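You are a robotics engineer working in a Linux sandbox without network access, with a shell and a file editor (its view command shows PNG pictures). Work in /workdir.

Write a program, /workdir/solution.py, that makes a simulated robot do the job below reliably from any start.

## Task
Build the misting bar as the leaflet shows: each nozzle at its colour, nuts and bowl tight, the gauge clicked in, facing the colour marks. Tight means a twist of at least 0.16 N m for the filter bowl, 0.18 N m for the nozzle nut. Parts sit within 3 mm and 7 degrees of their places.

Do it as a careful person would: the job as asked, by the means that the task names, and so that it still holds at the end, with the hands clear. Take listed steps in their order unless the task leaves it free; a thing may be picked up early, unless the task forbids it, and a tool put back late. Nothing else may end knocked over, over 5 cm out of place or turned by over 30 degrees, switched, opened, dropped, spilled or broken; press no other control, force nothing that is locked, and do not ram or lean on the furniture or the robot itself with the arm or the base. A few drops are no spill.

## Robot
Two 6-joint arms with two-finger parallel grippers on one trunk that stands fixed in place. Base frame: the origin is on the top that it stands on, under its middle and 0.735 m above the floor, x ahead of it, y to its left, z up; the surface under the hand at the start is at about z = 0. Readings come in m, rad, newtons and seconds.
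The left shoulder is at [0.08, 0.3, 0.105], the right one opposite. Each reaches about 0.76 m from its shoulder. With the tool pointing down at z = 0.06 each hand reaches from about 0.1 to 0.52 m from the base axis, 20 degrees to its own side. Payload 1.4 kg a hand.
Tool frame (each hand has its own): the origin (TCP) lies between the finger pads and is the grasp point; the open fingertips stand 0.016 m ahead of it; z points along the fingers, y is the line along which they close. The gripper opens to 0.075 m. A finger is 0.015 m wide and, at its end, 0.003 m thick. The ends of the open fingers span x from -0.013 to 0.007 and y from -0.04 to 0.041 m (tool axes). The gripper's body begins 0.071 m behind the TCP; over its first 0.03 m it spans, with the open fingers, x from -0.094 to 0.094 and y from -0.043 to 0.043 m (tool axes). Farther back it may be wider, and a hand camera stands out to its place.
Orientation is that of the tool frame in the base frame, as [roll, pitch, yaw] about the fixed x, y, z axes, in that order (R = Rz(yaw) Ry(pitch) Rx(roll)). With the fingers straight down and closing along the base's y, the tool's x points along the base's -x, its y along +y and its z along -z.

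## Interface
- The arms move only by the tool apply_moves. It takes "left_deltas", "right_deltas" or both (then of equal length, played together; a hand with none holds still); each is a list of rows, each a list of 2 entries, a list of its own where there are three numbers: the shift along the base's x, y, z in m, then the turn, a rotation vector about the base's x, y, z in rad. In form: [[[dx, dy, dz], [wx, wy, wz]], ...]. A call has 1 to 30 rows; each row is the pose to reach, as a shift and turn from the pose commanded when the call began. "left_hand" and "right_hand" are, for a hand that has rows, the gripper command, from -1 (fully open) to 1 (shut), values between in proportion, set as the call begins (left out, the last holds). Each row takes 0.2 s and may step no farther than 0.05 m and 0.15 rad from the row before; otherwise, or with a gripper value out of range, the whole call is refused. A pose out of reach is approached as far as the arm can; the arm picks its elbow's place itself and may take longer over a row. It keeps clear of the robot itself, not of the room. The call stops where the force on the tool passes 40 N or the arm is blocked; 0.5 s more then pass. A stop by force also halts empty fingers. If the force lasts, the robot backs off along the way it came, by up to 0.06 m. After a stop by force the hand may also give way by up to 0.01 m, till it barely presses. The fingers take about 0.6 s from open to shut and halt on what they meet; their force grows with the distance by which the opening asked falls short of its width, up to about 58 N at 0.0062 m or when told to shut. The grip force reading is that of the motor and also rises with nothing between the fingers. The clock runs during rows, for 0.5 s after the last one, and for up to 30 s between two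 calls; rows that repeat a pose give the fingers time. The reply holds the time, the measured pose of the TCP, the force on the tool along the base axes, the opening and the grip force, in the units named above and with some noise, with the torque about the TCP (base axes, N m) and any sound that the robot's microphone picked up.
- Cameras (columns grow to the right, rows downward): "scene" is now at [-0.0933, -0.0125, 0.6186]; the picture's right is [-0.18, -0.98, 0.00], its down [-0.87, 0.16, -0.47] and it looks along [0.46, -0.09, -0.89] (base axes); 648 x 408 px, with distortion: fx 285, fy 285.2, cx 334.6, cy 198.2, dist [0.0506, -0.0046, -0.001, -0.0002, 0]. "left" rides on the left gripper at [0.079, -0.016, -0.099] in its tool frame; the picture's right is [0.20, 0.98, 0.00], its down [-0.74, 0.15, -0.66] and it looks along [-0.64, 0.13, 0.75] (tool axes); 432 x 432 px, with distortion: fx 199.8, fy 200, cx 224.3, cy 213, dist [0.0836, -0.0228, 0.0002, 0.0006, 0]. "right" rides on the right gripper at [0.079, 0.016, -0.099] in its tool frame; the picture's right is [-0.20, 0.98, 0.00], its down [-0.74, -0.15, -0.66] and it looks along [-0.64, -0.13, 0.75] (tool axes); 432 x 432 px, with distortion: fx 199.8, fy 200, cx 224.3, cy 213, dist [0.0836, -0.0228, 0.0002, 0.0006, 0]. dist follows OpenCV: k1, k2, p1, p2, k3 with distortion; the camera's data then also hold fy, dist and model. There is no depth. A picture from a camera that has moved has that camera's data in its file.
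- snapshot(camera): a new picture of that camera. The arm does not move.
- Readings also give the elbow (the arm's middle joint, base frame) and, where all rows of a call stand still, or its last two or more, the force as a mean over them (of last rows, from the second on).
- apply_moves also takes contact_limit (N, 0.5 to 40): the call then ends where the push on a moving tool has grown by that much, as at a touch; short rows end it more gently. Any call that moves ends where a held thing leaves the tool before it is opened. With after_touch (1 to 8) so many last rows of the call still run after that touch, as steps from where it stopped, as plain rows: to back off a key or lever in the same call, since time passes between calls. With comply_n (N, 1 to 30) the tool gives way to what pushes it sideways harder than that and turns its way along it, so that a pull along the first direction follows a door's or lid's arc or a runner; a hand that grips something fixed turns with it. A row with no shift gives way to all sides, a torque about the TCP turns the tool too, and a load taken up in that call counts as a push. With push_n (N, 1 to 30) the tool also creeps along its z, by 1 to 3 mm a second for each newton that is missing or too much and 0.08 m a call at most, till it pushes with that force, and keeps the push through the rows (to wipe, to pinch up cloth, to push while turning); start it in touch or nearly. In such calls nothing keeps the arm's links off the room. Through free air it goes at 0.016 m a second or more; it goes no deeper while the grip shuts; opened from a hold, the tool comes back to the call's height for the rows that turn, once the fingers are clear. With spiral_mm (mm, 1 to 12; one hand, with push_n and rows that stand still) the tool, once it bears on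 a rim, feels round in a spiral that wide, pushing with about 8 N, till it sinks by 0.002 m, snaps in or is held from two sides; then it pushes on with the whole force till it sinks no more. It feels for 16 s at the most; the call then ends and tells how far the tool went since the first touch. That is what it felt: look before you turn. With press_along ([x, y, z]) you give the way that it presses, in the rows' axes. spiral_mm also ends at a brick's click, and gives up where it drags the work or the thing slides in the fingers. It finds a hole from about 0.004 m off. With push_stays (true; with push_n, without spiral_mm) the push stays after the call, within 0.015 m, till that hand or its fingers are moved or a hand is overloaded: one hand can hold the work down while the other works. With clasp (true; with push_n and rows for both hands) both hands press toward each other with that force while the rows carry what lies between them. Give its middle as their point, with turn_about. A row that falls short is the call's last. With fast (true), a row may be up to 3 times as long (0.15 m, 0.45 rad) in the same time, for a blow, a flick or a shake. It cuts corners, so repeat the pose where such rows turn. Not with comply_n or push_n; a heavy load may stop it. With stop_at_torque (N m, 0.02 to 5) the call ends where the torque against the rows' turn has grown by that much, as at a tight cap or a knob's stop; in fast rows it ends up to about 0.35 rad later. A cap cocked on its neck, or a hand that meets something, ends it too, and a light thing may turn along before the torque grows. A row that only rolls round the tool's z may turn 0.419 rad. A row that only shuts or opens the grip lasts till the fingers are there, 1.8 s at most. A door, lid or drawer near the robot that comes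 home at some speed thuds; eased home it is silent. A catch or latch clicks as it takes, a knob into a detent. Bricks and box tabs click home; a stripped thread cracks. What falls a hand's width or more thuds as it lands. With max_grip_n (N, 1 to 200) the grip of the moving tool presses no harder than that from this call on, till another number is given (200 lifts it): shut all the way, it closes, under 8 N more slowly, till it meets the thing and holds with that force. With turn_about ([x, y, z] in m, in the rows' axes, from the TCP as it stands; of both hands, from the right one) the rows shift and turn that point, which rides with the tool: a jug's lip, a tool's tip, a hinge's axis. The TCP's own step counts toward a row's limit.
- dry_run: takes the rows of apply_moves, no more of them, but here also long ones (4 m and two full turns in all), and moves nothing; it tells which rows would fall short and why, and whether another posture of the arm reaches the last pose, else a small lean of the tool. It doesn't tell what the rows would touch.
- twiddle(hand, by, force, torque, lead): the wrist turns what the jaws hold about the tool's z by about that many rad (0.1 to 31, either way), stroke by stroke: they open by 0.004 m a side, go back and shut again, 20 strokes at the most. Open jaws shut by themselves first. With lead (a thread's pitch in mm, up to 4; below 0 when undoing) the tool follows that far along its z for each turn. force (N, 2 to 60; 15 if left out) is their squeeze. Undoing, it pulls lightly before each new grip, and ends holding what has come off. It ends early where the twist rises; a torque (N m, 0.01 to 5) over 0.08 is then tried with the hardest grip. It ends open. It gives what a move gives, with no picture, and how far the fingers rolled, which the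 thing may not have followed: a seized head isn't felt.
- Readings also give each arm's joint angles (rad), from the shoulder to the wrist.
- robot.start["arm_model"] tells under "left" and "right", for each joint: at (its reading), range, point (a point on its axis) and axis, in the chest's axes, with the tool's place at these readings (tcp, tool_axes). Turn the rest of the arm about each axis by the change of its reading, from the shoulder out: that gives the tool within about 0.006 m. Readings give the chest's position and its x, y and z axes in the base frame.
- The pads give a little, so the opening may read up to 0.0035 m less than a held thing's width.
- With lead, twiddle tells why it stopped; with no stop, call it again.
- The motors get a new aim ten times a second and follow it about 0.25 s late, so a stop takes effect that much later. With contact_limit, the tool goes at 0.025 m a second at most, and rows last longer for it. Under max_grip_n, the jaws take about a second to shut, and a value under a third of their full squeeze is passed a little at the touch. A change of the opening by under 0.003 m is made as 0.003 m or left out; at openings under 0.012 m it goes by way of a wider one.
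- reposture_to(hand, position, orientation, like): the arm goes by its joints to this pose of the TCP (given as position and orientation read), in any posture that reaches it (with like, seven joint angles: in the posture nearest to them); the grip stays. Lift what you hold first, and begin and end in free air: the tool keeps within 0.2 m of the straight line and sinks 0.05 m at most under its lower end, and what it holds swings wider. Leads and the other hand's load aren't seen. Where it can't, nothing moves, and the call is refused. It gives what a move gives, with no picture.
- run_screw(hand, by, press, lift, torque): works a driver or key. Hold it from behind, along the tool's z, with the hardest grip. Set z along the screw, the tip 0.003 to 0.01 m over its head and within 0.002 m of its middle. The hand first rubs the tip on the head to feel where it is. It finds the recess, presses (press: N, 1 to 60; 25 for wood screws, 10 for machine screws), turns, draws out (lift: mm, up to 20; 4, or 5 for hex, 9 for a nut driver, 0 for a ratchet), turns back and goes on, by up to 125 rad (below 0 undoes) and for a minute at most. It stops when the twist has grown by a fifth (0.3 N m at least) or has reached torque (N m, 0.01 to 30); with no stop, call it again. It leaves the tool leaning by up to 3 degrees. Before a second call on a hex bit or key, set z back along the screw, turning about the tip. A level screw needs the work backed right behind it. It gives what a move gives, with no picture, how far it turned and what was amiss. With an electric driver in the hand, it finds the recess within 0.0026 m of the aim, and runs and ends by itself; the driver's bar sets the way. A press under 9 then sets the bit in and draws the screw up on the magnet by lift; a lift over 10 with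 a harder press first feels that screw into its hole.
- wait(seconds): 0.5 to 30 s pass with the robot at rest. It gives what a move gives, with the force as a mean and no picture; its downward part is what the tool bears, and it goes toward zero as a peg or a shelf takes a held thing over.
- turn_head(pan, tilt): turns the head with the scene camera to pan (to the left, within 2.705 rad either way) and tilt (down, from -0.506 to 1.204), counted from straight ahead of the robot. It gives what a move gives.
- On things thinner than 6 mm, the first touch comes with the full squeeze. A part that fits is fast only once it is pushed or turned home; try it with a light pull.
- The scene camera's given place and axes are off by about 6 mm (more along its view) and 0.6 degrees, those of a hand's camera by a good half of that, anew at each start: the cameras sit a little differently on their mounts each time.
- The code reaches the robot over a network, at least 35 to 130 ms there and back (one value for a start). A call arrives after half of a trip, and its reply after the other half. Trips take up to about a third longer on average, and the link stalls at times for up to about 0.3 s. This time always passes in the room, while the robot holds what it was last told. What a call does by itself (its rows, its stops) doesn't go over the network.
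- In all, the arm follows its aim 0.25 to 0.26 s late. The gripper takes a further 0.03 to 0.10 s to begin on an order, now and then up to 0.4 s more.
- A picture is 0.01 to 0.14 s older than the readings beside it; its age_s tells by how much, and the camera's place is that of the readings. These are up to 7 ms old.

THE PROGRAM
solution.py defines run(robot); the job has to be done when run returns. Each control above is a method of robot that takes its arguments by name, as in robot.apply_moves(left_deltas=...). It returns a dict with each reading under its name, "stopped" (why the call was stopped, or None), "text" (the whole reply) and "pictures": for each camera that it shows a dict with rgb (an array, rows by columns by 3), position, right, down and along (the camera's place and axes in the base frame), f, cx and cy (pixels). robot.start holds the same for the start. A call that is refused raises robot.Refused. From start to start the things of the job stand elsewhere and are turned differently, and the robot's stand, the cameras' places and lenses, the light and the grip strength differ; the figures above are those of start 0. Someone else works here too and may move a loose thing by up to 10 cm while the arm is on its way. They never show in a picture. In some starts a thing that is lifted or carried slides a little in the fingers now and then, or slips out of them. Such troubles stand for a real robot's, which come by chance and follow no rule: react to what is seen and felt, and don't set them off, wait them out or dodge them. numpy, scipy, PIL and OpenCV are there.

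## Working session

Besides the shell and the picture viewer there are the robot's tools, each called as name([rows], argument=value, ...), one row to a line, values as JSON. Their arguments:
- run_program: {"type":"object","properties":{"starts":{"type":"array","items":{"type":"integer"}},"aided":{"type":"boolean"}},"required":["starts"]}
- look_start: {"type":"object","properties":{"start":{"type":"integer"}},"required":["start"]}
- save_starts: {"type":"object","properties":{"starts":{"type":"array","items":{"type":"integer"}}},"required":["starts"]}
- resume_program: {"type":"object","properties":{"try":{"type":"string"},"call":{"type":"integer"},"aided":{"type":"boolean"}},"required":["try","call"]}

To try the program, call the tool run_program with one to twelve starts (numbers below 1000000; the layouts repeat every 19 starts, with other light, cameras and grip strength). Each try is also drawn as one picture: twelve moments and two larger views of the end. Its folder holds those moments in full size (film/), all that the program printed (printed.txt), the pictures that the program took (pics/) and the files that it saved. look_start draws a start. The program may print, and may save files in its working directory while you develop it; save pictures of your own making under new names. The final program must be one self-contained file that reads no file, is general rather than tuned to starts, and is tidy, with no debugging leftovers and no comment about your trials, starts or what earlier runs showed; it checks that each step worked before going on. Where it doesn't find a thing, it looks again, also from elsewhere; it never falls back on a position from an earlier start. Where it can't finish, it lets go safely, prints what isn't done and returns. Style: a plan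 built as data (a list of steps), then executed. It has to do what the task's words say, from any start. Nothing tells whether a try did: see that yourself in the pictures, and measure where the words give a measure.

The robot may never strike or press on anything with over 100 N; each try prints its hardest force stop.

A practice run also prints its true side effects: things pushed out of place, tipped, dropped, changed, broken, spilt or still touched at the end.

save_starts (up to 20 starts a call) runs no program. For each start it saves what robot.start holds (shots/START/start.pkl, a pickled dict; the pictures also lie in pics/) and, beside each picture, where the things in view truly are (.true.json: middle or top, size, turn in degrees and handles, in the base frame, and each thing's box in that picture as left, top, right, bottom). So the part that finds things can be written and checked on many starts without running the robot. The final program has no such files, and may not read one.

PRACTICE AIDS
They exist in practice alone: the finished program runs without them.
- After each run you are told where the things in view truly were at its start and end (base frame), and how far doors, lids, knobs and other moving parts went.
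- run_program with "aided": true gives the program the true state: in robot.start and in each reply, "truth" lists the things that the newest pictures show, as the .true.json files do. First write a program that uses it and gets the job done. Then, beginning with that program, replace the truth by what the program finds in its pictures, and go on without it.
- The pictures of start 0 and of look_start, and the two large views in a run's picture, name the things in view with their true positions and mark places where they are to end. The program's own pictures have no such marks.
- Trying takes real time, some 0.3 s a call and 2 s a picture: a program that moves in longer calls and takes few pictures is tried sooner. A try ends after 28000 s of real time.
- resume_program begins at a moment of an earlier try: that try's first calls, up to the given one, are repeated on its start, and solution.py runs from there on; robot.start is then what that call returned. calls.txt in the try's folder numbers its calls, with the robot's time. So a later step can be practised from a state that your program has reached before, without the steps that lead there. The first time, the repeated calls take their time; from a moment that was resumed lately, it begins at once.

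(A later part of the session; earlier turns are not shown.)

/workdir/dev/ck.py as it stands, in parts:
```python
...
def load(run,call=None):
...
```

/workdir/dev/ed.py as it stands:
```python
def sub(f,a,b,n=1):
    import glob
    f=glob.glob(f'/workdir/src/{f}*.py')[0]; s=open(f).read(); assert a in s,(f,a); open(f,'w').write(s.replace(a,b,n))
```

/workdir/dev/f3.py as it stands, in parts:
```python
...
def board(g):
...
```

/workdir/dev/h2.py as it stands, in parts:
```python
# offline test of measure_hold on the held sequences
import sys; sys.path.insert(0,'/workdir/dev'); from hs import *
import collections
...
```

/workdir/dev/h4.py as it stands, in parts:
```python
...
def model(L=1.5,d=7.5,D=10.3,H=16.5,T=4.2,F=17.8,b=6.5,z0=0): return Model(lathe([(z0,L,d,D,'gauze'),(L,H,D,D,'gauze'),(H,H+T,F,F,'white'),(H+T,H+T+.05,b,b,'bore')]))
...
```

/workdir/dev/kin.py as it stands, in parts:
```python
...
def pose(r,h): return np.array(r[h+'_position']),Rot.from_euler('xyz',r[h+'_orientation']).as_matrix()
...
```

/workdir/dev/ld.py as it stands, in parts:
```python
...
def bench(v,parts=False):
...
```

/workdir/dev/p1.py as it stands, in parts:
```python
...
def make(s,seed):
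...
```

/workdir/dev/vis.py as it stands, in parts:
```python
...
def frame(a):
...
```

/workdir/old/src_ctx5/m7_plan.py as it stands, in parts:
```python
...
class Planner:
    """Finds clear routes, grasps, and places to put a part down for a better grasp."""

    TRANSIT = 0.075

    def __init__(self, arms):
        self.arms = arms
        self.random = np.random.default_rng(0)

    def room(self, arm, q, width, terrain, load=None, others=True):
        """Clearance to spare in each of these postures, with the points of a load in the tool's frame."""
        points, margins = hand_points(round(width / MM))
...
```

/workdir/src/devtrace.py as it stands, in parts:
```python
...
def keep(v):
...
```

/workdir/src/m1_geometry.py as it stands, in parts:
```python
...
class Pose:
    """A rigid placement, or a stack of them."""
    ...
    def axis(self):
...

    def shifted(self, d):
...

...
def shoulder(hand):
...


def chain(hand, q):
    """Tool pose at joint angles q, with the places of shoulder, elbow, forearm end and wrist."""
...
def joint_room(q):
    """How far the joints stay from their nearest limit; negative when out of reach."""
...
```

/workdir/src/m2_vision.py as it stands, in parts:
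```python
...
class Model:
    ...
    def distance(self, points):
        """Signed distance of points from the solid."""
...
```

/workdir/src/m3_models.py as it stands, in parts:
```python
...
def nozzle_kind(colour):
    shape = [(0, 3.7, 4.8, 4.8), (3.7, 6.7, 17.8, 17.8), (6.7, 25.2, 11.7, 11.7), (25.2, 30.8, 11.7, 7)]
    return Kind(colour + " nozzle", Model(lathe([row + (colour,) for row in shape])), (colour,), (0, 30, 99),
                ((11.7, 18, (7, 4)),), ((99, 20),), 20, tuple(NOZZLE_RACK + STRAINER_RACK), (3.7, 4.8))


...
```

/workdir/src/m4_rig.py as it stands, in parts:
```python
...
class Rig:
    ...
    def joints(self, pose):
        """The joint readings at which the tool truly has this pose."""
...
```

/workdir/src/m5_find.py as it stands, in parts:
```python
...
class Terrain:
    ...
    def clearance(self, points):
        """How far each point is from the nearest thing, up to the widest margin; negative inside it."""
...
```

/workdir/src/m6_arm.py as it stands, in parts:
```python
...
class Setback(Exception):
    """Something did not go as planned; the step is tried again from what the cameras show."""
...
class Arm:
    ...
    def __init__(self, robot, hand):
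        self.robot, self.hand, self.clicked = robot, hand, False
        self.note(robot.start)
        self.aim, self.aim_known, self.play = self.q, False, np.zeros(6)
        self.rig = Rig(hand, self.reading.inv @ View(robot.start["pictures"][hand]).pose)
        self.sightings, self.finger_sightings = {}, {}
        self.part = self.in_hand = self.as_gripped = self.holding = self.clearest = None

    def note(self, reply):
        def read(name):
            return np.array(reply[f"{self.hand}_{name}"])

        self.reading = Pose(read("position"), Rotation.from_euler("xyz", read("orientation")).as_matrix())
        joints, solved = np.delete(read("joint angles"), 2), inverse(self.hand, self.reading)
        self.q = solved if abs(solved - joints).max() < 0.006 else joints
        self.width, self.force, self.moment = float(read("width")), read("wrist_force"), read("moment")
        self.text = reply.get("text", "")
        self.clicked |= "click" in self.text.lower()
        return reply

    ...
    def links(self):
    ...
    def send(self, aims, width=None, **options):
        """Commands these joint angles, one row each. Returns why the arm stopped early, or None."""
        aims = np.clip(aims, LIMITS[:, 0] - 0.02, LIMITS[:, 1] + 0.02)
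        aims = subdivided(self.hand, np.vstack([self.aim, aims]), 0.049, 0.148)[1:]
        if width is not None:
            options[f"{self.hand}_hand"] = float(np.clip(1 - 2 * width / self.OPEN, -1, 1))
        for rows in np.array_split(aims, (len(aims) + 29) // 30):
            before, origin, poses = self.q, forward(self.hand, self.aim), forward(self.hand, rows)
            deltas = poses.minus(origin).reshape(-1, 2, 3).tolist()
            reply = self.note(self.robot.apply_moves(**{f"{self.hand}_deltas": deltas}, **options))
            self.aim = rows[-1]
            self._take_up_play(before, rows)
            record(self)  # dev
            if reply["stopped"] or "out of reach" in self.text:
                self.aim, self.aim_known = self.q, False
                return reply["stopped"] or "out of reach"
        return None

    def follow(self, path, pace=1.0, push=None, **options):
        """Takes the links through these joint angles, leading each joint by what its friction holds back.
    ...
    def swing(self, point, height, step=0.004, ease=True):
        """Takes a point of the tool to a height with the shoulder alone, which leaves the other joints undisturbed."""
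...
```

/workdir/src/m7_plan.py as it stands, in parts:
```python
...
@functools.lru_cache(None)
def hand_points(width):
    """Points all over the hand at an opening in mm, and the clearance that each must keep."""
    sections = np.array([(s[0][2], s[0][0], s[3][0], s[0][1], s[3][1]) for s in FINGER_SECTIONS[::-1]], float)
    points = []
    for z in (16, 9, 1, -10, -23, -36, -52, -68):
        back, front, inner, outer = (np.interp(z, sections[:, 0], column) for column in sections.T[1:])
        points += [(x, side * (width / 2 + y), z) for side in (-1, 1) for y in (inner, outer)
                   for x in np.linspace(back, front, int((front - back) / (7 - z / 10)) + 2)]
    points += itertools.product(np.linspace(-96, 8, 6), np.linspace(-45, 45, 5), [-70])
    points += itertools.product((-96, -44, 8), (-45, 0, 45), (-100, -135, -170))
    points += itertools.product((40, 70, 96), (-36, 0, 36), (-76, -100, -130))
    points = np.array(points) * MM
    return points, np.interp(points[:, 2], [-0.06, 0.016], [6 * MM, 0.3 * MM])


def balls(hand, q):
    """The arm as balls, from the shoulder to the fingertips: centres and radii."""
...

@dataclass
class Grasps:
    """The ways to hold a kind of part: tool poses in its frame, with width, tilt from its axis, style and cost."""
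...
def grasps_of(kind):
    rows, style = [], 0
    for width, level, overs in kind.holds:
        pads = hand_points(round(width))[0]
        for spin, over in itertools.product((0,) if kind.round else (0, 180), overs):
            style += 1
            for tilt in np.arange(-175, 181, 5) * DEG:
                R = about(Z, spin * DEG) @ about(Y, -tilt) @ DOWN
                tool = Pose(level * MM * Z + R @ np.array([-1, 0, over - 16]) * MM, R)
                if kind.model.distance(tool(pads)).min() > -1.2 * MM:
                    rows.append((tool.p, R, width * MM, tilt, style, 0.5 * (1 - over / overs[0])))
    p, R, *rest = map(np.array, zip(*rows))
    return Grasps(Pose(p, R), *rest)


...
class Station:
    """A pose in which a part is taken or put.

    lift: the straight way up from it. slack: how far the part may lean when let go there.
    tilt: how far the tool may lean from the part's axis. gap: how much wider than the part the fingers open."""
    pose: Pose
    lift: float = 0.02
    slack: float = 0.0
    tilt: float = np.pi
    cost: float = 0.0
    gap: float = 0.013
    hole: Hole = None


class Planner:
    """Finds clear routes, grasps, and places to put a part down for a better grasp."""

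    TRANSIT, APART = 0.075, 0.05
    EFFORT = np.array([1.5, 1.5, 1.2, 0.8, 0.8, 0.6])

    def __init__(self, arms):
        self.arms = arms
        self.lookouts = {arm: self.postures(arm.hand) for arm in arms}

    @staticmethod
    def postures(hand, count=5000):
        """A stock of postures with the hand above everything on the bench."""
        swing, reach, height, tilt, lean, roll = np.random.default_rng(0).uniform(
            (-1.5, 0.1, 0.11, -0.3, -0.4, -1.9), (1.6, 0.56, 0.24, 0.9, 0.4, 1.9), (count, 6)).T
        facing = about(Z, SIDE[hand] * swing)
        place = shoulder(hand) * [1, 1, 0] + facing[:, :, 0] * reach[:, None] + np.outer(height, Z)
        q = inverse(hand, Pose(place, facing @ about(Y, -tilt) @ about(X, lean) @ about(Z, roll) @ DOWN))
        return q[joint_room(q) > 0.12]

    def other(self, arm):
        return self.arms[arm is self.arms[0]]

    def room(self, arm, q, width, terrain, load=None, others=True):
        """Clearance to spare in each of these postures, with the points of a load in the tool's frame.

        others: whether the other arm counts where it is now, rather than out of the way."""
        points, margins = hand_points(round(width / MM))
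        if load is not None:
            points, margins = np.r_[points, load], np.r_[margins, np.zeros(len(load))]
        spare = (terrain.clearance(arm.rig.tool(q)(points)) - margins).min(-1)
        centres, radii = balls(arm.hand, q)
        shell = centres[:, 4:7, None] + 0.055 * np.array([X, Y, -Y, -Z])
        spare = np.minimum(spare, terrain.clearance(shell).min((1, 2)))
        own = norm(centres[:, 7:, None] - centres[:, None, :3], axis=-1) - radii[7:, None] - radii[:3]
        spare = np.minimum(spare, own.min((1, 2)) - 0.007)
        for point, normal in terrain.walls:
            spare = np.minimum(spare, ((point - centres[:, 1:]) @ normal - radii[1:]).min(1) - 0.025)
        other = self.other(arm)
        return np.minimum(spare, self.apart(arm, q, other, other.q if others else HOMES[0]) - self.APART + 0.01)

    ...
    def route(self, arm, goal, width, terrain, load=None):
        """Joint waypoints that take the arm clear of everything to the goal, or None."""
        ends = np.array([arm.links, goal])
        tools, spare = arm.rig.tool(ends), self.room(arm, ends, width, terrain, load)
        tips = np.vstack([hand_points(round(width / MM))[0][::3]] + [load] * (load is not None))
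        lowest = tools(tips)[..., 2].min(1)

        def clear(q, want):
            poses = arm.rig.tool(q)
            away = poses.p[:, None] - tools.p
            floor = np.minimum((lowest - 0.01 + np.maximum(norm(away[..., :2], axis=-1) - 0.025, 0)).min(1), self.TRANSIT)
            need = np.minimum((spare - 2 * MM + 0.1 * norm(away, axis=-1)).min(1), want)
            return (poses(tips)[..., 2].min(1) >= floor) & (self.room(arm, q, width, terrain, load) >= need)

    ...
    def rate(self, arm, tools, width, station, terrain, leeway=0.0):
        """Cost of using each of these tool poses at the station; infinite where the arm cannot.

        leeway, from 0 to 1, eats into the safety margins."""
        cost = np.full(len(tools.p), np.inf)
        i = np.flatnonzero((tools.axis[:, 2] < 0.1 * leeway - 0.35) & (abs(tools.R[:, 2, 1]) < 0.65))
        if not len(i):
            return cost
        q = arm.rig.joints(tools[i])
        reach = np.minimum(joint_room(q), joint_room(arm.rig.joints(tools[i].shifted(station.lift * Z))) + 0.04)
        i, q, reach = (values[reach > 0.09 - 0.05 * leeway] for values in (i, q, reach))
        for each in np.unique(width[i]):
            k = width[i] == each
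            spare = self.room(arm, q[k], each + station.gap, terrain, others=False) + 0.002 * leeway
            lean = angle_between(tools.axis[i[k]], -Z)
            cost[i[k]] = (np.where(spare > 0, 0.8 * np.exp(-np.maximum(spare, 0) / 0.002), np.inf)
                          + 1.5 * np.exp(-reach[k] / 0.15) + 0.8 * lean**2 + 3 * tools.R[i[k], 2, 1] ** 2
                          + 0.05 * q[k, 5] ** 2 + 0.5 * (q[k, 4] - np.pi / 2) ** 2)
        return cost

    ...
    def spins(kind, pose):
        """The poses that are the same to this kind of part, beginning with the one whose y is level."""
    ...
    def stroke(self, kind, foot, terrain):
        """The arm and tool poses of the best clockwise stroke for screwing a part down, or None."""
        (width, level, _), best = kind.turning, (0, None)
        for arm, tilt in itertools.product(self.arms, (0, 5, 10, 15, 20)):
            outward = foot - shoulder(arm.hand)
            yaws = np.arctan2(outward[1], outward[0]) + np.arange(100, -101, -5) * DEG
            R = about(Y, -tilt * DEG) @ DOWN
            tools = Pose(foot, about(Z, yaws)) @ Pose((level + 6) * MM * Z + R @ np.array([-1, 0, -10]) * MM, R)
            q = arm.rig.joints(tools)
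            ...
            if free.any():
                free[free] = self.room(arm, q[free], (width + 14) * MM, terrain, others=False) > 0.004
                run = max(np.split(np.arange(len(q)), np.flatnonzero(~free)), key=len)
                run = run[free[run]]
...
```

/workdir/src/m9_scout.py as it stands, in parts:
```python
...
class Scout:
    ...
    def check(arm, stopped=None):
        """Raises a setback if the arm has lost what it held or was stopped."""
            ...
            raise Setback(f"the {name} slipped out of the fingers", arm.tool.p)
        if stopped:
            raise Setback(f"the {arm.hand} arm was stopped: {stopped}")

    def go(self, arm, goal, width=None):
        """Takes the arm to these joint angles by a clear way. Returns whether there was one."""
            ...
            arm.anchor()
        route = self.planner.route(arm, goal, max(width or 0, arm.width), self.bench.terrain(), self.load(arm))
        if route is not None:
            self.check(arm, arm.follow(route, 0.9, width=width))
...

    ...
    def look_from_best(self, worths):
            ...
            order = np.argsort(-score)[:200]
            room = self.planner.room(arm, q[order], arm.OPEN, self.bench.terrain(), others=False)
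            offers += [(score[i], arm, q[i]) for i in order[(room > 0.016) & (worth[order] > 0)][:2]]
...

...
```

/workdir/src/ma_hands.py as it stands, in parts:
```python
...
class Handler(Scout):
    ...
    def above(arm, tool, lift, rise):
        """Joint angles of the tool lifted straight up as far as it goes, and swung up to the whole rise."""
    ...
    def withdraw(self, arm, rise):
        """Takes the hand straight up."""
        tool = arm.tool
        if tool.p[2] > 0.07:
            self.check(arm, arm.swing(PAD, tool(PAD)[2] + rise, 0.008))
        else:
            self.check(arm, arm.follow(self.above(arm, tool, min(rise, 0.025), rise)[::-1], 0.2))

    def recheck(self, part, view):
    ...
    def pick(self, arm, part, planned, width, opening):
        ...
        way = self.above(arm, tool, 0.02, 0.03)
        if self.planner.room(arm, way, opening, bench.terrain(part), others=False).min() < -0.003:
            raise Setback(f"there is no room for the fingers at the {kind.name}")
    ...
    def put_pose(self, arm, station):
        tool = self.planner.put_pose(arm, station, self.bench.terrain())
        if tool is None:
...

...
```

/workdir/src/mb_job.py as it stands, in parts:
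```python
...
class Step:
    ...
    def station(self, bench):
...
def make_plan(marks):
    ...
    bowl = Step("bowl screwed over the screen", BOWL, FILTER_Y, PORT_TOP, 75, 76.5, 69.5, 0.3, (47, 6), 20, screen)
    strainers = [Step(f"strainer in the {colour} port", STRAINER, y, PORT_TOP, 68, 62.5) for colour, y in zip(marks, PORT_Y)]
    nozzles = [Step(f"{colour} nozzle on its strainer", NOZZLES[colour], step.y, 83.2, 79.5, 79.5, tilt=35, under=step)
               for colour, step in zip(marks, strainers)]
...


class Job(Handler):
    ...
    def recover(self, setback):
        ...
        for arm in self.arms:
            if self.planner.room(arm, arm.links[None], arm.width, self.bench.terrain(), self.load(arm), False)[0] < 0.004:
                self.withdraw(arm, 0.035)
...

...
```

```bash
cd /workdir && cp -r src old/src_ctx7a && cat > /tmp/e1.py <<'EOF'
import sys; sys.path.insert(0,'/workdir/dev')
from ed import sub
sub('m6','''self.clicked |= "click" in self.text.lower()''','''self.clicked |= any(sound in self.text.partition("heard")[2] for sound in ("snap", "click"))''')
sub('m6','''self.aim, self.aim_known, self.play = self.q, False, np.zeros(6)''','''self.aim, self.aim_known, self.refuge, self.play = self.q, False, self.q, np.zeros(6)''')
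sub('m6','''                self.aim, self.aim_known = self.q, False
                return''','''                way = np.vstack([before, rows])
                self.refuge = way[max(norm(way - self.q, axis=1).argmin() - 3, 0)]
                self.aim, self.aim_known = self.q, False
                return''')
sub('m9','''        if stopped:
            raise Setback(f"the {arm.hand}''','''        if stopped:
            if "blocked" in stopped:
                arm.send(arm.refuge[None])
            raise Setback(f"the {arm.hand}''')
sub('m7','''def hand_points(width):
    """Points all over the hand at an opening in mm, and the clearance that each must keep."""''','''def hand_points(width, fine=False):
    """Points all over the hand at an opening in mm, and the clearance that each must keep."""''')
sub('m7','''    for z in (16, 9, 1, -10, -23, -36, -52, -68):''','''    for z in range(16, -69, -2) if fine else (16, 9, 1, -10, -23, -36, -52, -68):''')
sub('m7','''int((front - back) / (7 - z / 10)) + 2)]''','''int((front - back) / (2 if fine else 7 - z / 10)) + 2)]''')
sub('m7','''    return points, np.interp(points[:, 2], [-0.06, 0.016], [6 * MM, 0.3 * MM])''','''    return points, (np.interp(points[:, 2], [-0.06, 0.016], [6, 0.3]) + np.interp(points[:, 0], [-0.09, -0.03], [6, 0])) * MM''')
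sub('m7','''@dataclass
class Grasps:''','''def self_room(hand, q):
    """Distance of the hand's corners from its own upper arm, the column and the feet of the arms."""
    def from_rod(a, b):
        a, way = np.atleast_2d(a)[:, None], np.atleast_2d(b - a)[:, None]
        share = np.clip(((corners - a) * way).sum(-1) / (way**2).sum(-1), 0, 1)
        return norm(corners - a - share[..., None] * way, axis=-1)

    tool, (root, elbow, *_) = chain(hand, q)
    half = np.array([(-5, 34, -6), (-35, 22, -44), (-78, 50, -63), (-6, 48, -64), (-46, 20, -126)])
    corners = tool(np.r_[half, half * [1, -1, 1], [(81, -17 * SIDE[hand], -118), (42, -19 * SIDE[hand], -95)]] * MM)
    beyond = abs(np.stack([corners[..., 0] - 0.06, abs(corners[..., 1]) - 0.3, corners[..., 2]], -1)) - [0.053, 0.122, 0.079]
    return np.min([from_rod(root, elbow) - 0.065, from_rod(0.018 * X, np.array([-0.198, 0, 0.5])) - 0.064,
                   norm(np.maximum(beyond, 0), axis=-1) + np.minimum(beyond.max(-1), 0)], (0, 2))


@dataclass
class Grasps:''')
sub('m7','''        pads = hand_points(round(width))[0]
''','''        pads = hand_points(round(width), True)[0]
''')
sub('m7','''                if kind.model.distance(tool(pads)).min() > -1.2 * MM:''','''                if kind.model.distance(np.r_[tool(pads), tool(pads) - 3 * MM * Z]).min() > -0.8 * MM:''')
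a=open('/workdir/src/m7_plan.py').read()
i=a.index('    def room(self'); j=a.index('    @staticmethod\n    def apart')
a=a[:i]+'''    @staticmethod
    def hand_room(arm, q, width, terrain, load=None):
        """Clearance to spare over the bench in each of these postures, with the points of a load in the tool's frame."""
        points, margins = hand_points(round(width / MM))
        if load is not None:
            points, margins = np.r_[points, load], np.r_[margins, np.zeros(len(load))]
        shell = balls(arm.hand, q)[0][:, 4:7, None] + 0.055 * np.array([X, Y, -Y, -Z])
        return np.minimum((terrain.clearance(arm.rig.tool(q)(points)) - margins).min(-1), terrain.clearance(shell).min((1, 2)))

    def body_room(self, arm, q, terrain, others=False):
        """Clearance to spare from the walls and the robot itself in each of these postures.

        others: whether the other arm counts where it is now, rather than out of the way."""
        (centres, radii), other = balls(arm.hand, q), self.other(arm)
        spare = [((point - centres[:, 1:]) @ normal - radii[1:]).min(1) - 0.02 for point, normal in terrain.walls]
        apart = self.apart(arm, q, other, other.q if others else HOMES[0])
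        return np.min(spare + [self_room(arm.hand, q) - 0.008, apart - 0.04], 0)

    def room(self, arm, q, width, terrain, load=None, others=False):
        return np.minimum(self.hand_room(arm, q, width, terrain, load), self.body_room(arm, q, terrain, others))

'''+a[j:]
open('/workdir/src/m7_plan.py','w').write(a)
sub('m7','TRANSIT, APART = 0.075, 0.05','TRANSIT = 0.075')
sub('m7','''tools, spare = arm.rig.tool(ends), self.room(arm, ends, width, terrain, load)
''','''if self.body_room(arm, ends[1:], terrain, True)[0] < -0.006:
            return None
        tools, spare = arm.rig.tool(ends), self.room(arm, ends, width, terrain, load, True)
''')
sub('m7','''(self.room(arm, q, width, terrain, load) >= need)''','''(self.room(arm, q, width, terrain, load, True) >= need)''')
sub('m7','''        q = arm.rig.joints(tools[i])
        reach = np.minimum(joint_room(q), joint_room(arm.rig.joints(tools[i].shifted(station.lift * Z))) + 0.04)
        i, q, reach = (values[reach > 0.09 - 0.05 * leeway] for values in (i, q, reach))
        for each in np.unique(width[i]):
            k = width[i] == each
            spare = self.room(arm, q[k], each + station.gap, terrain, others=False) + 0.002 * leeway
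''','''        q, lifted = arm.rig.joints(tools[i]), arm.rig.joints(tools[i].shifted(station.lift * Z))
        reach = np.minimum(joint_room(q), joint_room(lifted) + 0.04)
        i, q, lifted, reach = (values[reach > 0.09 - 0.05 * leeway] for values in (i, q, lifted, reach))
        raised = lifted - np.outer(station.rise / norm((tools.p[i] - shoulder(arm.hand))[:, :2], axis=1), SHOULDER)
        for each in np.unique(width[i]):
            k = width[i] == each
            spare = 0.002 * leeway + np.min([self.hand_room(arm, q[k], each + station.gap, terrain)]
                                            + [self.body_room(arm, at[k], terrain) for at in (q, lifted, raised)], 0)
''')
sub('m7','''    hole: Hole = None


class Planner''','''    hole: Hole = None

    @property
    def rise(self):
        """How much farther the shoulder swings the hand up after the lift."""
        return max(self.hole.hovers[0] + 0.01, 0.03) if self.hole else 0.04 - self.lift


class Planner''')
sub('m7','''                free[free] = self.room(arm, q[free], (width + 14) * MM, terrain, others=False) > 0.004
''','''                raised = q[free] - SHOULDER * 0.04 / norm(outward[:2])
                free[free] = np.minimum(self.room(arm, q[free], (width + 14) * MM, terrain) - 0.004,
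                                        self.body_room(arm, raised, terrain)) > 0
''')
sub('m9','self.bench.terrain(), self.load(arm))\n        order','self.bench.terrain(), self.load(arm), True)\n        order')
sub('m9','self.bench.terrain(), others=False)','self.bench.terrain())')
sub('ma','bench.terrain(part), others=False).min() < -0.003','bench.terrain(part)).min() < -0.004')
sub('mb','self.planner.room(arm, arm.links[None], arm.width, self.bench.terrain(), self.load(arm), False)[0]','self.planner.hand_room(arm, arm.links[None], arm.width, self.bench.terrain(), self.load(arm))[0]')
sub('ma','''        """Takes the hand straight up."""
        tool = arm.tool
        if tool.p[2] > 0.07:
            self.check(arm, arm.swing(PAD, tool(PAD)[2] + rise, 0.008))
        else:
            self.check(arm, arm.follow(self.above(arm, tool, min(rise, 0.025), rise)[::-1], 0.2))
''','''        """Takes the hand straight up, as far as the arm has room."""
        tool, terrain = arm.tool, self.bench.terrain()
        now, swung = self.planner.body_room(arm, np.array([arm.links, arm.rig.swung(arm.links, PAD, tool(PAD)[2] + rise)]), terrain)
        least = min(now, 0) - 0.006
        if tool.p[2] > 0.07 and swung > least:
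            self.check(arm, arm.swing(PAD, tool(PAD)[2] + rise, 0.008))
        else:
            way = self.above(arm, tool, min(rise, 0.025), rise)[::-1]
            self.check(arm, arm.follow(way[np.cumprod(self.planner.body_room(arm, way, terrain) > least) > 0], 0.2))
''')
sub('m3','((11.7, 18, (7, 4)),)','((11.7, 18, (7, 4)), (11.7, 21.5, (5,)))')
sub('mb','PORT_TOP, 68, 62.5)','PORT_TOP, 68, 62.8)')
sub('mb','83.2, 79.5, 79.5','83.6, 79.8, 79.8')
EOF
python3 /tmp/e1.py && grep -n "others=\|APART\|\.room(" src/*.py; cat dev/vw.py dev/ck.py; cat dev/h2.py | head -30
```

```text
src/m7_plan.py:135:    def body_room(self, arm, q, terrain, others=False):
src/m7_plan.py:144:    def room(self, arm, q, width, terrain, load=None, others=False):
src/m7_plan.py:158:        tools, spare = arm.rig.tool(ends), self.room(arm, ends, width, terrain, load, True)
src/m7_plan.py:167:            return (poses(tips)[..., 2].min(1) >= floor) & (self.room(arm, q, width, terrain, load, True) >= need)
src/m7_plan.py:320:                free[free] = np.minimum(self.room(arm, q[free], (width + 14) * MM, terrain) - 0.004,
src/m9_scout.py:43:        room = self.planner.room(arm, HOMES, arm.width, self.bench.terrain(), self.load(arm), True)
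src/m9_scout.py:71:            room = self.planner.room(arm, q[order], arm.OPEN, self.bench.terrain())
src/ma_hands.py:66:        if self.planner.room(arm, way, opening, bench.terrain(part)).min() < -0.004:
# saved views of a run
import os; os.environ['OMP_NUM_THREADS']='1'
import sys,glob,time,types; sys.path.insert(0,'/workdir/src')
from mb_job import *
KINDS={k.name:k for k in KIT}; BAR,BOARD,SUR,BACK,STAND=bar_model(),board_model(),surroundings_model(),backdrop_model(),stand_model()
def getview(run,call):
    v=pickle.load(open(glob.glob(f'/workdir/runs/{run}/views/{call:04d}.pkl')[0],'rb')); v.image=v.raw.astype(np.float32)*np.float32(v.gains); v.call=call; v.run=run
    v.barb,v.boardb=Body(BAR,v.bar),Body(BOARD,v.board); v.fix=[v.barb,v.boardb,Body(SUR,v.board),Body(BACK,v.board),Body(STAND,Pose())]
    v.parts=[Part(KINDS[n].model,p,kind=KINDS[n],seat=s) for n,p,s in v.state]; v.tool=v.robot[0].pose
    v.true=Pose(np.r_[RED[int(run.split('start')[-1].split('_')[0])%19],0]*1e-3)@v.board.inv
    return v
def calls(run): return [int(f[-8:-4]) for f in sorted(glob.glob(f'/workdir/runs/{run}/views/*.pkl'))]
def truth(v,name): return [t for t in v.truth.values() if NAME.get(t['name'],t['name'].replace('mist ',''))==name]
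def sheet(T,c=6,out='v'):
    T=T+[T[0]*0]*(-len(T)%c); cv2.imwrite(f'/workdir/pics/{out}.png',np.vstack([np.hstack(T[i:i+c]) for i in range(0,len(T),c)])[:,:,::-1])
def tile(v,bodies,label,centre=None,radius=.04,size=256):
    crop=(216,216,216) if centre is None else (*v.pixel(centre),min(radius*v.focal[0]/max((centre-v.pose.p)@v.pose.axis,.05),216))
    im=draw(v,[(v.pixel(b.pose(v.outline(b,list(bodies),3.).points)),c) for b,c in zip(bodies,[(255,0,255)]+[(0,255,255)]*20)],crop,size)[::-1,::-1].copy()
    for col,w in (((0,0,0),3),((255,255,0),1)): cv2.putText(im,label,(3,13),0,.42,col,w,cv2.LINE_AA)
    return im
# load a checkpoint offline
import os; os.environ['OMP_NUM_THREADS']='1'
import sys,glob,time,types; sys.path.insert(0,'/workdir/src')
from mb_job import *
def load(run,call=None):
    F=sorted(glob.glob(f'/workdir/runs/{run}/ckpt/*.pkl')); f=F[-1] if call is None else [x for x in F if int(x[-8:-4])<=call][-1]
    S.robot=None; return restore(f)
# offline test of measure_hold on the held sequences
import sys; sys.path.insert(0,'/workdir/dev'); from hs import *
import collections
class FakeArm: pass
class H(Handler):
    def __init__(s): s.bench=types.SimpleNamespace()
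    check=staticmethod(lambda *a:None)
def play(seq,shift=None,at=2):
    h=H(); arm=FakeArm(); v=seq[0]; arm.part=Part(v.kind.model,Pose(),kind=v.kind); arm.in_hand=arm.as_gripped=v.held[1]; arm.clearest=.85; arm.width=v.width; out=[]
    if hasattr(h,'take_hold'): arm.holding=v.width; h.take_hold(arm,v.held[1])
    for i,v in enumerate(seq):
        if shift is not None and i==at:
            arm.in_hand=arm.as_gripped=shift(arm.in_hand)
        arm.tool=v.tool; h.bench.world=lambda v=v:v.fix+v.parts; v.arm=arm; S.q=None; h.measure_hold(arm,v,i==0); out.append((S.q,arm.in_hand,v))
    return out
def seqs(pat,kinds=None):
    for seq in sequences(allruns(pat)):
        if len(seq)>=3 and (not kinds or any(k in seq[0].kind.name for k in kinds)): yield seq[:8]
if __name__=='__main__':
    St=collections.defaultdict(list); T=[]
    for seq in seqs(sys.argv[1],sys.argv[2].split(',') if len(sys.argv)>2 else None):
        out=play(seq); k=seq[0].kind; foot=np.array([o[1].p for o in out]); Q=np.array([o[0] for o in out])
        terr=np.array([angle_between((v.tool@h).axis,Z)/DEG-v.tt for _,h,v in out if v.tt is not None] or [0]); spread=mm(norm(foot-np.median(foot,0),axis=1).max())
        St[k.name.split()[-1]].append((Q.min(),np.median(Q),spread,abs(terr).max()))
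        if spread>1.5 or abs(terr).max()>6 or Q.min()<.6: print(seq[0].run,seq[0].call,k.name,'q',Q.round(2),'spread',spread,'terr',terr.round(0),*(('\n   est',[mm(o[1](k.model.centre)-out[0][1](k.model.centre)).round().astype(int).tolist() for o in out],'\n   tru',[mm(o[2].tc-out[0][2].tc).round().astype(int).tolist() for o in out if o[2].tc is not None and out[0][2].tc is not None]) if spread>2.5 else ()))
        i=int(Q.argmin()); T.append((Q[i],tile(out[i][2],[Body(k.model,out[i][2].tool@out[i][1],shadowed=True)],f'{seq[0].run[1:]} {out[i][2].call} {Q[i]:.2f}',(out[i][2].tool@out[i][1])(k.model.centre),k.model.girth*1.4,192)))
    for k,a in St.items(): a=np.array(a); print(k,len(a),'minq',np.percentile(a[:,0],[0,25,50]).round(2),'medq %.2f'%np.median(a[:,1]),'spread',np.percentile(a[:,2],[50,75,100]).round(1),'tilt',np.percentile(a[:,3],[50,75,100]).round(1))
    sheet([t for _,t in sorted(T,key=lambda t:t[0])][:16],8)
    print('wide',S.wide)
```

```bash
cd /workdir && (timeout 560 python3 dev/p1.py 0,1,2,3,4,5,6,7,8,9 0 > /tmp/pa.txt 2>&1 & timeout 560 python3 dev/p1.py 10,11,12,13,14,15,16,17,18 0 > /tmp/pb.txt 2>&1; wait; cat /tmp/pa.txt /tmp/pb.txt | sed 's/str:/s/g; s/nut:/n/g' | cut -c1-330)
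```

```text
0 scr:L15 bow:L100[4.4]>l>R-50>s>L15/L205t5 sL15 sL20 sL25 sL5[3.2]>h>R25 red:R15 yel:R100[6.4]>l>R60>h>L20 gre:R15 blu:R10 nR15/R175t10 nR10/R205t5 nR10/R205t5 nR10/R205t5 gau:L15 12s
1 scr:L15 bow:L15/L165t10 sR20 sR10 sL35 sL45 red:R100[6.4]>l>R60>h>R20 yel:R15 gre:? blu:R10 nR10/R205t5 nR10/R205t5 nR10/R205t5 n?/R205t5 gau:L-50[3.5]>h>R20 6s
2 scr:L15 bow:L65[2.9]>s>L10/L205t5 sR15 sR-50[2.9] sL30 sR15 red:R10 yel:R10 gre:R85[7.8]>l>L-60>h>R20 blu:R10 nR10/R205t0 nR5/R205t5 nR5/R205t5 nR5/R205t5 gau:L95[6.0]>l>L55>h>R20 9s
3 scr:L10 bow:L65[2.9]>s>L10/L205t0 sL10 sL15 sL20 sL25 red:FAIL yel:R15 gre:? blu:R100[7.7]>l>L-60>h>L25 nR15/L205t0 nR10/L205t5 nR10/R205t5 nR10/R205t5 gau:L-50[3.8]>h>L10 8s
4 scr:L-30 bow:L-60[2.9]>s>L10/L205t5 sL10 sL15 sL20 sL30 red:R20 yel:R15 gre:R15 blu:R15 nR20/L205t5 nR20/R205t5 nR10/R205t5 nR10/R205t5 gau:L-50[3.8]>h>L10 4s
5 scr:L15 bow:L75[3.7]>s>L15/L165t10 sL20 sR15 sL35 sR15 red:? yel:R15 gre:? blu:R10 nR10/R205t5 nR10/R205t5 nR10/R205t5 nR5/R205t5 gau:L-55[4.0]>h>R20 4s
6 scr:L10 bow:L-55[3.2]>s>L10/L205t0 sL10 sL5 sL10 s? red:L15 yel:L10 gre:L20 blu:L15 nL10/L205t0 nL10/L205t5 nR25/L205t5 nR15/L205t5 gau:L-85[5.7]>l>L-50>h>L5 5s
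7 scr:L20 bow:L20/L135t15 sR15 sR15 sR10 sR30 red:R15 yel:R15 gre:R10 blu:R10 nR10/R205t0 nR10/R205t5 nR15/R205t5 nR10/R205t5 gau:L100[6.6]>l>L50>h>R20 5s
8 scr:L15 bow:L-50[2.7]>s>L15/L205t5 sL15 sL25 sL5[4.0]>h>R25 sFAIL red:R15 yel:R15 gre:R15 blu:R10 nR15/R175t10 nR10/R205t5 nR10/R205t5 nR10/R205t5 gau:L-60[4.8]>h>L15 7s
9 scr:L20 bow:L20/L135t15 sR15 sR10 sR20 sR15 red:R15 yel:R15 gre:R100[6.2]>l>R60>h>R15 blu:R10 nR10/R205t0 nR15/R205t5 nR10/R205t5 nR10/R205t5 gau:L95[6.3]>l>L50>h>R20 7s
10 scr:L15 bow:L-60[2.9]>s>L20/L135t15 sR10 sR10 sR20 sR15 red:? yel:R100[6.7]>l>R60>h>R15 gre:R15 blu:R10 nR10/R205t0 nR10/R205t5 nR10/R205t5 nR10/R205t5 gau:L-50[3.6]>h>R20 11s
11 scr:L20 bow:R-50[2.7]>s>L20/L135t15 sR15 sR15 sR15 sR35 red:R15 yel:R15 gre:R10 blu:R10 nR10/R205t0 nR10/R205t5 nR10/R205t5 nR15/R205t5 gau:L95[6.0]>l>L50>h>R20 7s
12 scr:L15 bow:L70[3.2]>s>L15/L205t5 sL15 sL30 sL30 sL35 red:R15 yel:R15 gre:R15 blu:R15 nR25/R175t10 nR10/R205t5 nR10/R205t5 nR10/R205t5 gau:L-50[3.5]>h>L15 5s
13 scr:L15 bow:L15/L205t0 sL10 sL10 sL15 s? red:R100[6.4]>l>L-60>h>L15 yel:L15 gre:L20 blu:L20 nL10/L205t0 nL25/L205t5 nR20/L205t5 nR15/L205t5 gau:L-90[5.5]>l>L-50>h>L5 7s
14 scr:L15 bow:L-60[3.3]>s>L15/L205t5 sL15 sL20 sL30 sFAIL red:R15 yel:R15 gre:? blu:R100[6.5]>l>R65>h>R30 nR15/R175t10 nR15/R205t5 nR15/R205t5 nR10/R205t5 gau:L95[6.5]>l>L50>h>R30 10s
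15 scr:L85[4.5]>l>L50 bow:L65[2.7]>s>L15/L205t5 sL15 sL15 s? s? red:R20 yel:R15 gre:? blu:R15 nR20/L205t5 nR15/R205t5 nR15/R205t5 nR10/R205t5 gau:L100[7.0]>l>L50>h>L10 7s
16 scr:L15 bow:L70[3.2]>s>L15/L165t10 sR15 sR10 sR45 sL5[2.9]>h>R15 red:R15 yel:R15 gre:R15 blu:R10 nR10/R205t5 nR10/R205t5 nR10/R205t5 nR45[2.8]>s>R10/R205t5 gau:L-55[4.2]>h>R20 5s
17 scr:R-50[3.0] bow:L70[3.0]>s>L20/L135t15 sR15 sR30 sR35 sL-20[3.8]>h>R15 red:? yel:R10 gre:R10 blu:R10 nR10/R205t0 nR10/R205t5 nR10/R205t5 nR10/R205t5 gau:L-45[2.9]>h>R20 5s
18 scr:L20 bow:L20/L135t15 sR15 sL35 sR35 sR40 red:R15 yel:R10 gre:R15 blu:R10 nR10/R205t0 nR10/R205t5 nR10/R205t5 nR10/R205t5 gau:L95[6.0]>l>L50>h>R20 5s
```

```bash
cd /workdir && cat > dev/p3.py <<'EOF'
import sys; sys.path.insert(0,'/workdir/dev'); from p1 import *
import collections
def why(b,pl,part):
    st=Station(part.pose); T=b.terrain(part); G=grasps_of(part.kind); tools=pl.spins(part.kind,part.pose)[:,None]@G.tool
    tilt=np.broadcast_to(G.tilt,tools.p.shape[:2]).ravel(); W=np.broadcast_to(G.width,tools.p.shape[:2]).ravel(); tools=Pose(tools.p.reshape(-1,3),tools.R.reshape(-1,3,3))
    ok=(tools.axis[:,2]<-.25)&(abs(tools.R[:,2,1])<.65); tools,tilt,W=tools[ok],tilt[ok],W[ok]
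    for arm in pl.arms:
        q=arm.rig.joints(tools); l=arm.rig.joints(tools.shifted(.02*Z)); reach=np.minimum(joint_room(q),joint_room(l)+.04); i=np.flatnonzero(reach>-.03)
        if not len(i): print('  ',arm.hand,'no reach'); continue
        r=l[i]-np.outer(.02/norm((tools.p[i]-shoulder(arm.hand))[:,:2],axis=1),SHOULDER)
        M=np.c_[reach[i]*100,pl.hand_room(arm,q[i],W[0]+.013,T)*1e3,np.array([pl.body_room(arm,a,T) for a in (q[i],l[i],r)]).T*1e3,np.array([self_room(arm.hand,a) for a in (q[i],l[i],r)]).T*1e3-8]
        sc=np.minimum(M[:,0]-4,M[:,1:5].min(1)+2)
        for k in np.argsort(-sc)[:3]: print('  ',arm.hand,'tilt %.0f'%(tilt[i][k]/DEG),M[k].round(0),q[i][k].round(2))
if __name__=='__main__':
  for s in map(int,sys.argv[1].split(',')):
    b,pl=make(s,s)
    for p in b.parts:
        if min(norm((p.middle-shoulder(h))[:2]) for h in SIDE)<.16: print(s,p.kind.name,mm(p.middle),'board',mm(b.board.pose.inv(p.middle)),'tip %.0f'%(p.tip/DEG)); why(b,pl,p)
EOF
python3 dev/p3.py 3,8,14,15,17,18,4,6
```

```text
3 red nozzle [ 152.  -315.    16.4] board [-174.  -357.    16.4] tip 99
   left tilt 120 [ 17. -70. -47. -48. -47.  22.  23.  31.] [1.33 1.07 0.69 0.75 1.46 0.87]
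   left tilt 120 [ 10. -72. -49. -49. -45.  25.  25.  33.] [1.33 1.1  0.64 0.78 1.46 0.87]
   left tilt 125 [ 38. -79. -49. -51. -49.  19.  24.  32.] [1.35 0.99 0.86 0.6  1.54 0.89]
   right tilt 100 [30. -4. 12. 14. 14. 12. 14. 14.] [ 0.17 -0.1   2.43  1.18  1.93  0.83]
   right tilt 105 [31. -5.  6.  9.  9.  6.  9.  9.] [ 0.24 -0.16  2.47  1.17  1.98  0.87]
   right tilt 95 [29. -5. 18. 17. 17. 18. 17. 17.] [ 0.11 -0.04  2.4   1.19  1.9   0.79]
3 blue nozzle [ 155.  -265.    16.4] board [-171.  -307.    16.4] tip 99
   left tilt -50 [ 52. -24. -22. -26. -26.  17.  17.  19.] [ 1.21  0.91  1.03  0.63  0.82 -0.52]
   left tilt -50 [ 52. -22. -24. -28. -28.  16.  16.  19.] [ 1.22  0.92  1.01  0.64  0.82 -0.51]
   left tilt -55 [ 33. -13. -26. -29. -29.  16.  16.  19.] [ 1.23  1.    0.82  0.84  0.88 -0.56]
   right tilt 100 [37. -1. -2.  4.  4. -2.  4.  4.] [ 0.33 -0.29  2.48  1.11  1.37 -0.76]
   right tilt 95 [36. -2.  3.  8.  8.  3.  8.  8.] [ 0.39 -0.22  2.45  1.12  1.42 -0.71]
   right tilt 100 [38. -3. -1.  4.  4. -1.  4.  4.] [ 0.34 -0.28  2.48  1.1   1.37 -0.75]
8 strainer [184.  237.    9.9] board [-192.   245.     9.9] tip 39
   left tilt 25 [40.  4.  9. 11. 11.  9. 11. 11.] [0.63 0.01 2.27 1.09 1.71 0.11]
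   left tilt 25 [41.  3.  9. 11. 11.  9. 11. 11.] [0.63 0.01 2.28 1.08 1.71 0.1 ]
   left tilt 40 [48.  2.  3.  7.  7.  3.  7.  7.] [ 0.44 -0.23  2.4   1.01  1.41 -0.53]
   right tilt 0 [30.  2.  4.  3.  4. 51. 50. 51.] [ 1.2   0.97  0.8   1.04  0.95 -1.08]
   right tilt 0 [46.  4.  4.  2.  3. 46. 55. 56.] [ 1.21  0.89  0.94  0.97  0.95 -1.33]
   right tilt 0 [47.  1.  5.  3.  3. 38. 54. 62.] [ 1.21  0.83  1.06  0.91  0.95 -1.59]
8 strainer [147.  277.   10.5] board [-229.   285.    10.5] tip 0
   left tilt -20 [33. -6. -5. -6. -6. -5. -6. -6.] [-0.31 -0.19  2.49  1.14  1.41  0.46]
   left tilt -25 [33. -6.  1. -1. -1.  1. -1. -1.] [-0.34 -0.09  2.47  1.15  1.39  0.41]
   left tilt -25 [32. -6.  1. -1. -1.  1. -1. -1.] [-0.34 -0.09  2.46  1.16  1.39  0.41]
   right tilt -45 [ -2. -32. -18. -28. -35.  17.  17.  17.] [1.16 0.96 1.11 0.69 0.85 2.08]
   right tilt 60 [ 36. -34. -32. -36. -36.  14.  14.  14.] [ 1.21  0.89  1.13  0.47  0.66 -0.83]
   right tilt -45 [ -3. -33. -19. -28. -36.  16.  16.  16.] [1.17 0.96 1.11 0.69 0.85 2.09]
14 strainer [147.  293.   10.5] board [-229.   301.    10.5] tip 0
   left tilt -25 [ 33. -10.  -6.  -9.  -9.  -6.  -9.  -9.] [-0.57 -0.12  2.5   1.14  1.38  0.44]
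   left tilt -35 [ 25. -11.  -7.  -6.  -6.  -7.  -6.  -6.] [0.03 0.21 2.29 1.24 1.55 0.03]
   left tilt -35 [ 24. -11.  -7.  -6.  -6.  -7.  -6.  -6.] [0.03 0.21 2.28 1.25 1.55 0.03]
   right tilt -40 [ -2. -21. -33. -37. -40.  16.  16.  16.] [1.19 1.05 0.88 0.87 0.94 2.08]
   right tilt -40 [ -3. -22. -34. -38. -40.  15.  15.  15.] [1.19 1.05 0.87 0.86 0.94 2.09]
   right tilt -40 [ -3. -24. -34. -39. -41.  14.  14.  14.] [1.2  1.06 0.87 0.86 0.94 2.09]
14 blue nozzle [ 207.  -258.    16.4] board [-169.  -250.    16.4] tip 99
   left tilt 130 [35. -5.  9.  7.  8. 56. 61. 63.] [1.24 0.96 0.85 0.75 1.35 0.14]
   left tilt 135 [61. -5.  9.  7.  7. 53. 61. 62.] [1.24 0.85 1.08 0.54 1.37 0.16]
   left tilt 125 [-1. -7. 23. 21. 21. 69. 69. 72.] [1.16 1.13 0.57 0.94 1.1  0.21]
   right tilt 100 [48.  3. 17. 16. 16. 17. 16. 16.] [-0.   -0.39  2.51  1.    1.59  1.27]
   right tilt 95 [48.  2. 18. 17. 17. 18. 17. 17.] [-0.09 -0.34  2.5   1.    1.51  1.18]
   right tilt 105 [47.  2. 16. 16. 16. 16. 16. 16.] [ 0.09 -0.42  2.51  1.01  1.67  1.36]
15 screen [163.  236.   11.5] board [-213.   194.    11.5] tip 90
   left tilt 80 [47.  1.  3.  7.  7.  3.  7.  7.] [ 0.93 -0.16  2.43  1.01  1.66 -0.5 ]
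   left tilt 85 [50.  2.  1.  6.  6.  1.  6.  6.] [ 0.89 -0.25  2.47  0.98  1.62 -0.55]
   left tilt 90 [42.  0. 20. 19. 24. 20. 19. 24.] [ 0.65 -0.14  2.4   1.06  1.39 -0.81]
   right tilt -60 [23. -6.  3. -1. -2. 25. 25. 28.] [ 1.18  1.05  0.73  1.05  0.89 -0.28]
   right tilt -55 [54. -8.  5.  2.  1. 25. 25. 28.] [ 1.17  0.92  1.01  0.81  0.87 -0.23]
   right tilt -50 [78. -8. -2. -5. -5. 18. 18. 19.] [ 1.23  0.71  1.37  0.46  1.08 -0.23]
17 strainer [148.  245.   10.5] board [-228.   353.    10.5] tip 0
   left tilt -15 [37.  2. -2. -2. -2. -2. -2. -2.] [ 0.06 -0.25  2.49  1.11  1.43  0.57]
   left tilt -15 [37.  2. -2. -3. -3. -2. -3. -3.] [ 0.06 -0.25  2.5   1.11  1.43  0.57]
   left tilt -15 [38.  2. -2. -3. -3. -2. -3. -3.] [ 0.06 -0.25  2.5   1.1   1.43  0.57]
   right tilt -40 [ 21. -21. -12. -15. -21.  27.  26.  27.] [1.14 1.13 0.7  1.21 0.88 1.69]
   right tilt -40 [  2. -21. -12. -16. -21.  17.  17.  18.] [1.15 0.84 1.26 0.71 0.93 2.04]
   right tilt -40 [ 22. -22. -13. -16. -22.  26.  26.  26.] [1.14 1.13 0.7  1.2  0.88 1.69]
18 strainer [163.  199.   10.5] board [-213.   307.    10.5] tip 0
   left tilt -10 [43. 12. 35. 31. 14. 45. 45. 45.] [ 0.51 -0.13  2.35  1.05  1.49  0.51]
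   left tilt -10 [44. 12. 31. 27. 13. 31. 31. 31.] [ 0.43 -0.18  2.4   1.05  1.46  0.69]
   left tilt -10 [44. 12. 36. 31. 14. 45. 45. 45.] [ 0.52 -0.13  2.36  1.05  1.49  0.51]
   right tilt 35 [60.  2.  3.  1.  3. 24. 24. 25.] [ 1.25  0.76  1.15  0.9   1.03 -1.02]
   right tilt 40 [112.   8.   3.   1.   3.   9.   9.  11.] [ 1.33  0.5   1.66  0.27  1.42 -0.19]
   right tilt 35 [29.  2.  2.  1.  3. 33. 33. 33.] [ 1.24  0.91  0.87  1.2   0.97 -1.34]
4 screen [143.  239.   26.5] board [-233.   197.    26.5] tip 0
   left tilt -35 [17. 10. 17. 16. 16. 17. 16. 16.] [0.27 0.16 2.24 1.32 1.42 0.22]
   left tilt -35 [15. 10. 10. 11. 11. 10. 11. 11.] [0.42 0.19 2.21 1.34 1.48 0.13]
   left tilt -30 [20.  8. 16. 15. 15. 16. 15. 15.] [0.28 0.07 2.28 1.29 1.43 0.25]
   right tilt -55 [ 31. -22. -14. -22. -25.  21.  21.  24.] [1.1  1.09 0.88 1.07 0.61 1.66]
   right tilt 65 [ 15. -23. -18. -22. -26.  17.  17.  25.] [ 1.16  0.99  0.86  1.03  0.45 -1.31]
   right tilt -50 [ 38. -14. -15. -22. -26.  20.  20.  24.] [1.11 1.07 0.84 1.12 0.7  1.67]
6 strainer [103.  440.   10.5] board [-223.   198.    10.5] tip 0
   left tilt -15 [39. 10. 16. 15. 20. 16. 15. 20.] [-1.48  0.    2.27  1.1   1.48  0.34]
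   left tilt -15 [39.  8. 15. 15. 20. 15. 15. 20.] [-1.48  0.01  2.28  1.09  1.48  0.34]
   left tilt -10 [43.  8. 14. 14. 19. 14. 14. 19.] [-1.46 -0.09  2.32  1.06  1.51  0.37]
   right tilt 75 [  30. -115.  -81.  -78.  -71.  -25.  -13.   -5.] [ 1.43  1.25  0.75 -0.18  1.18 -0.11]
   right tilt 75 [  25. -175.  -79.  -77.  -70.  -26.   -9.   -6.] [ 1.43  1.28  0.7  -0.16  1.18 -0.11]
   right tilt 70 [   7. -196.  -77.  -72.  -64.  -19.  -12.   -5.] [ 1.43  1.32  0.54  0.06  1.2  -0.14]
```

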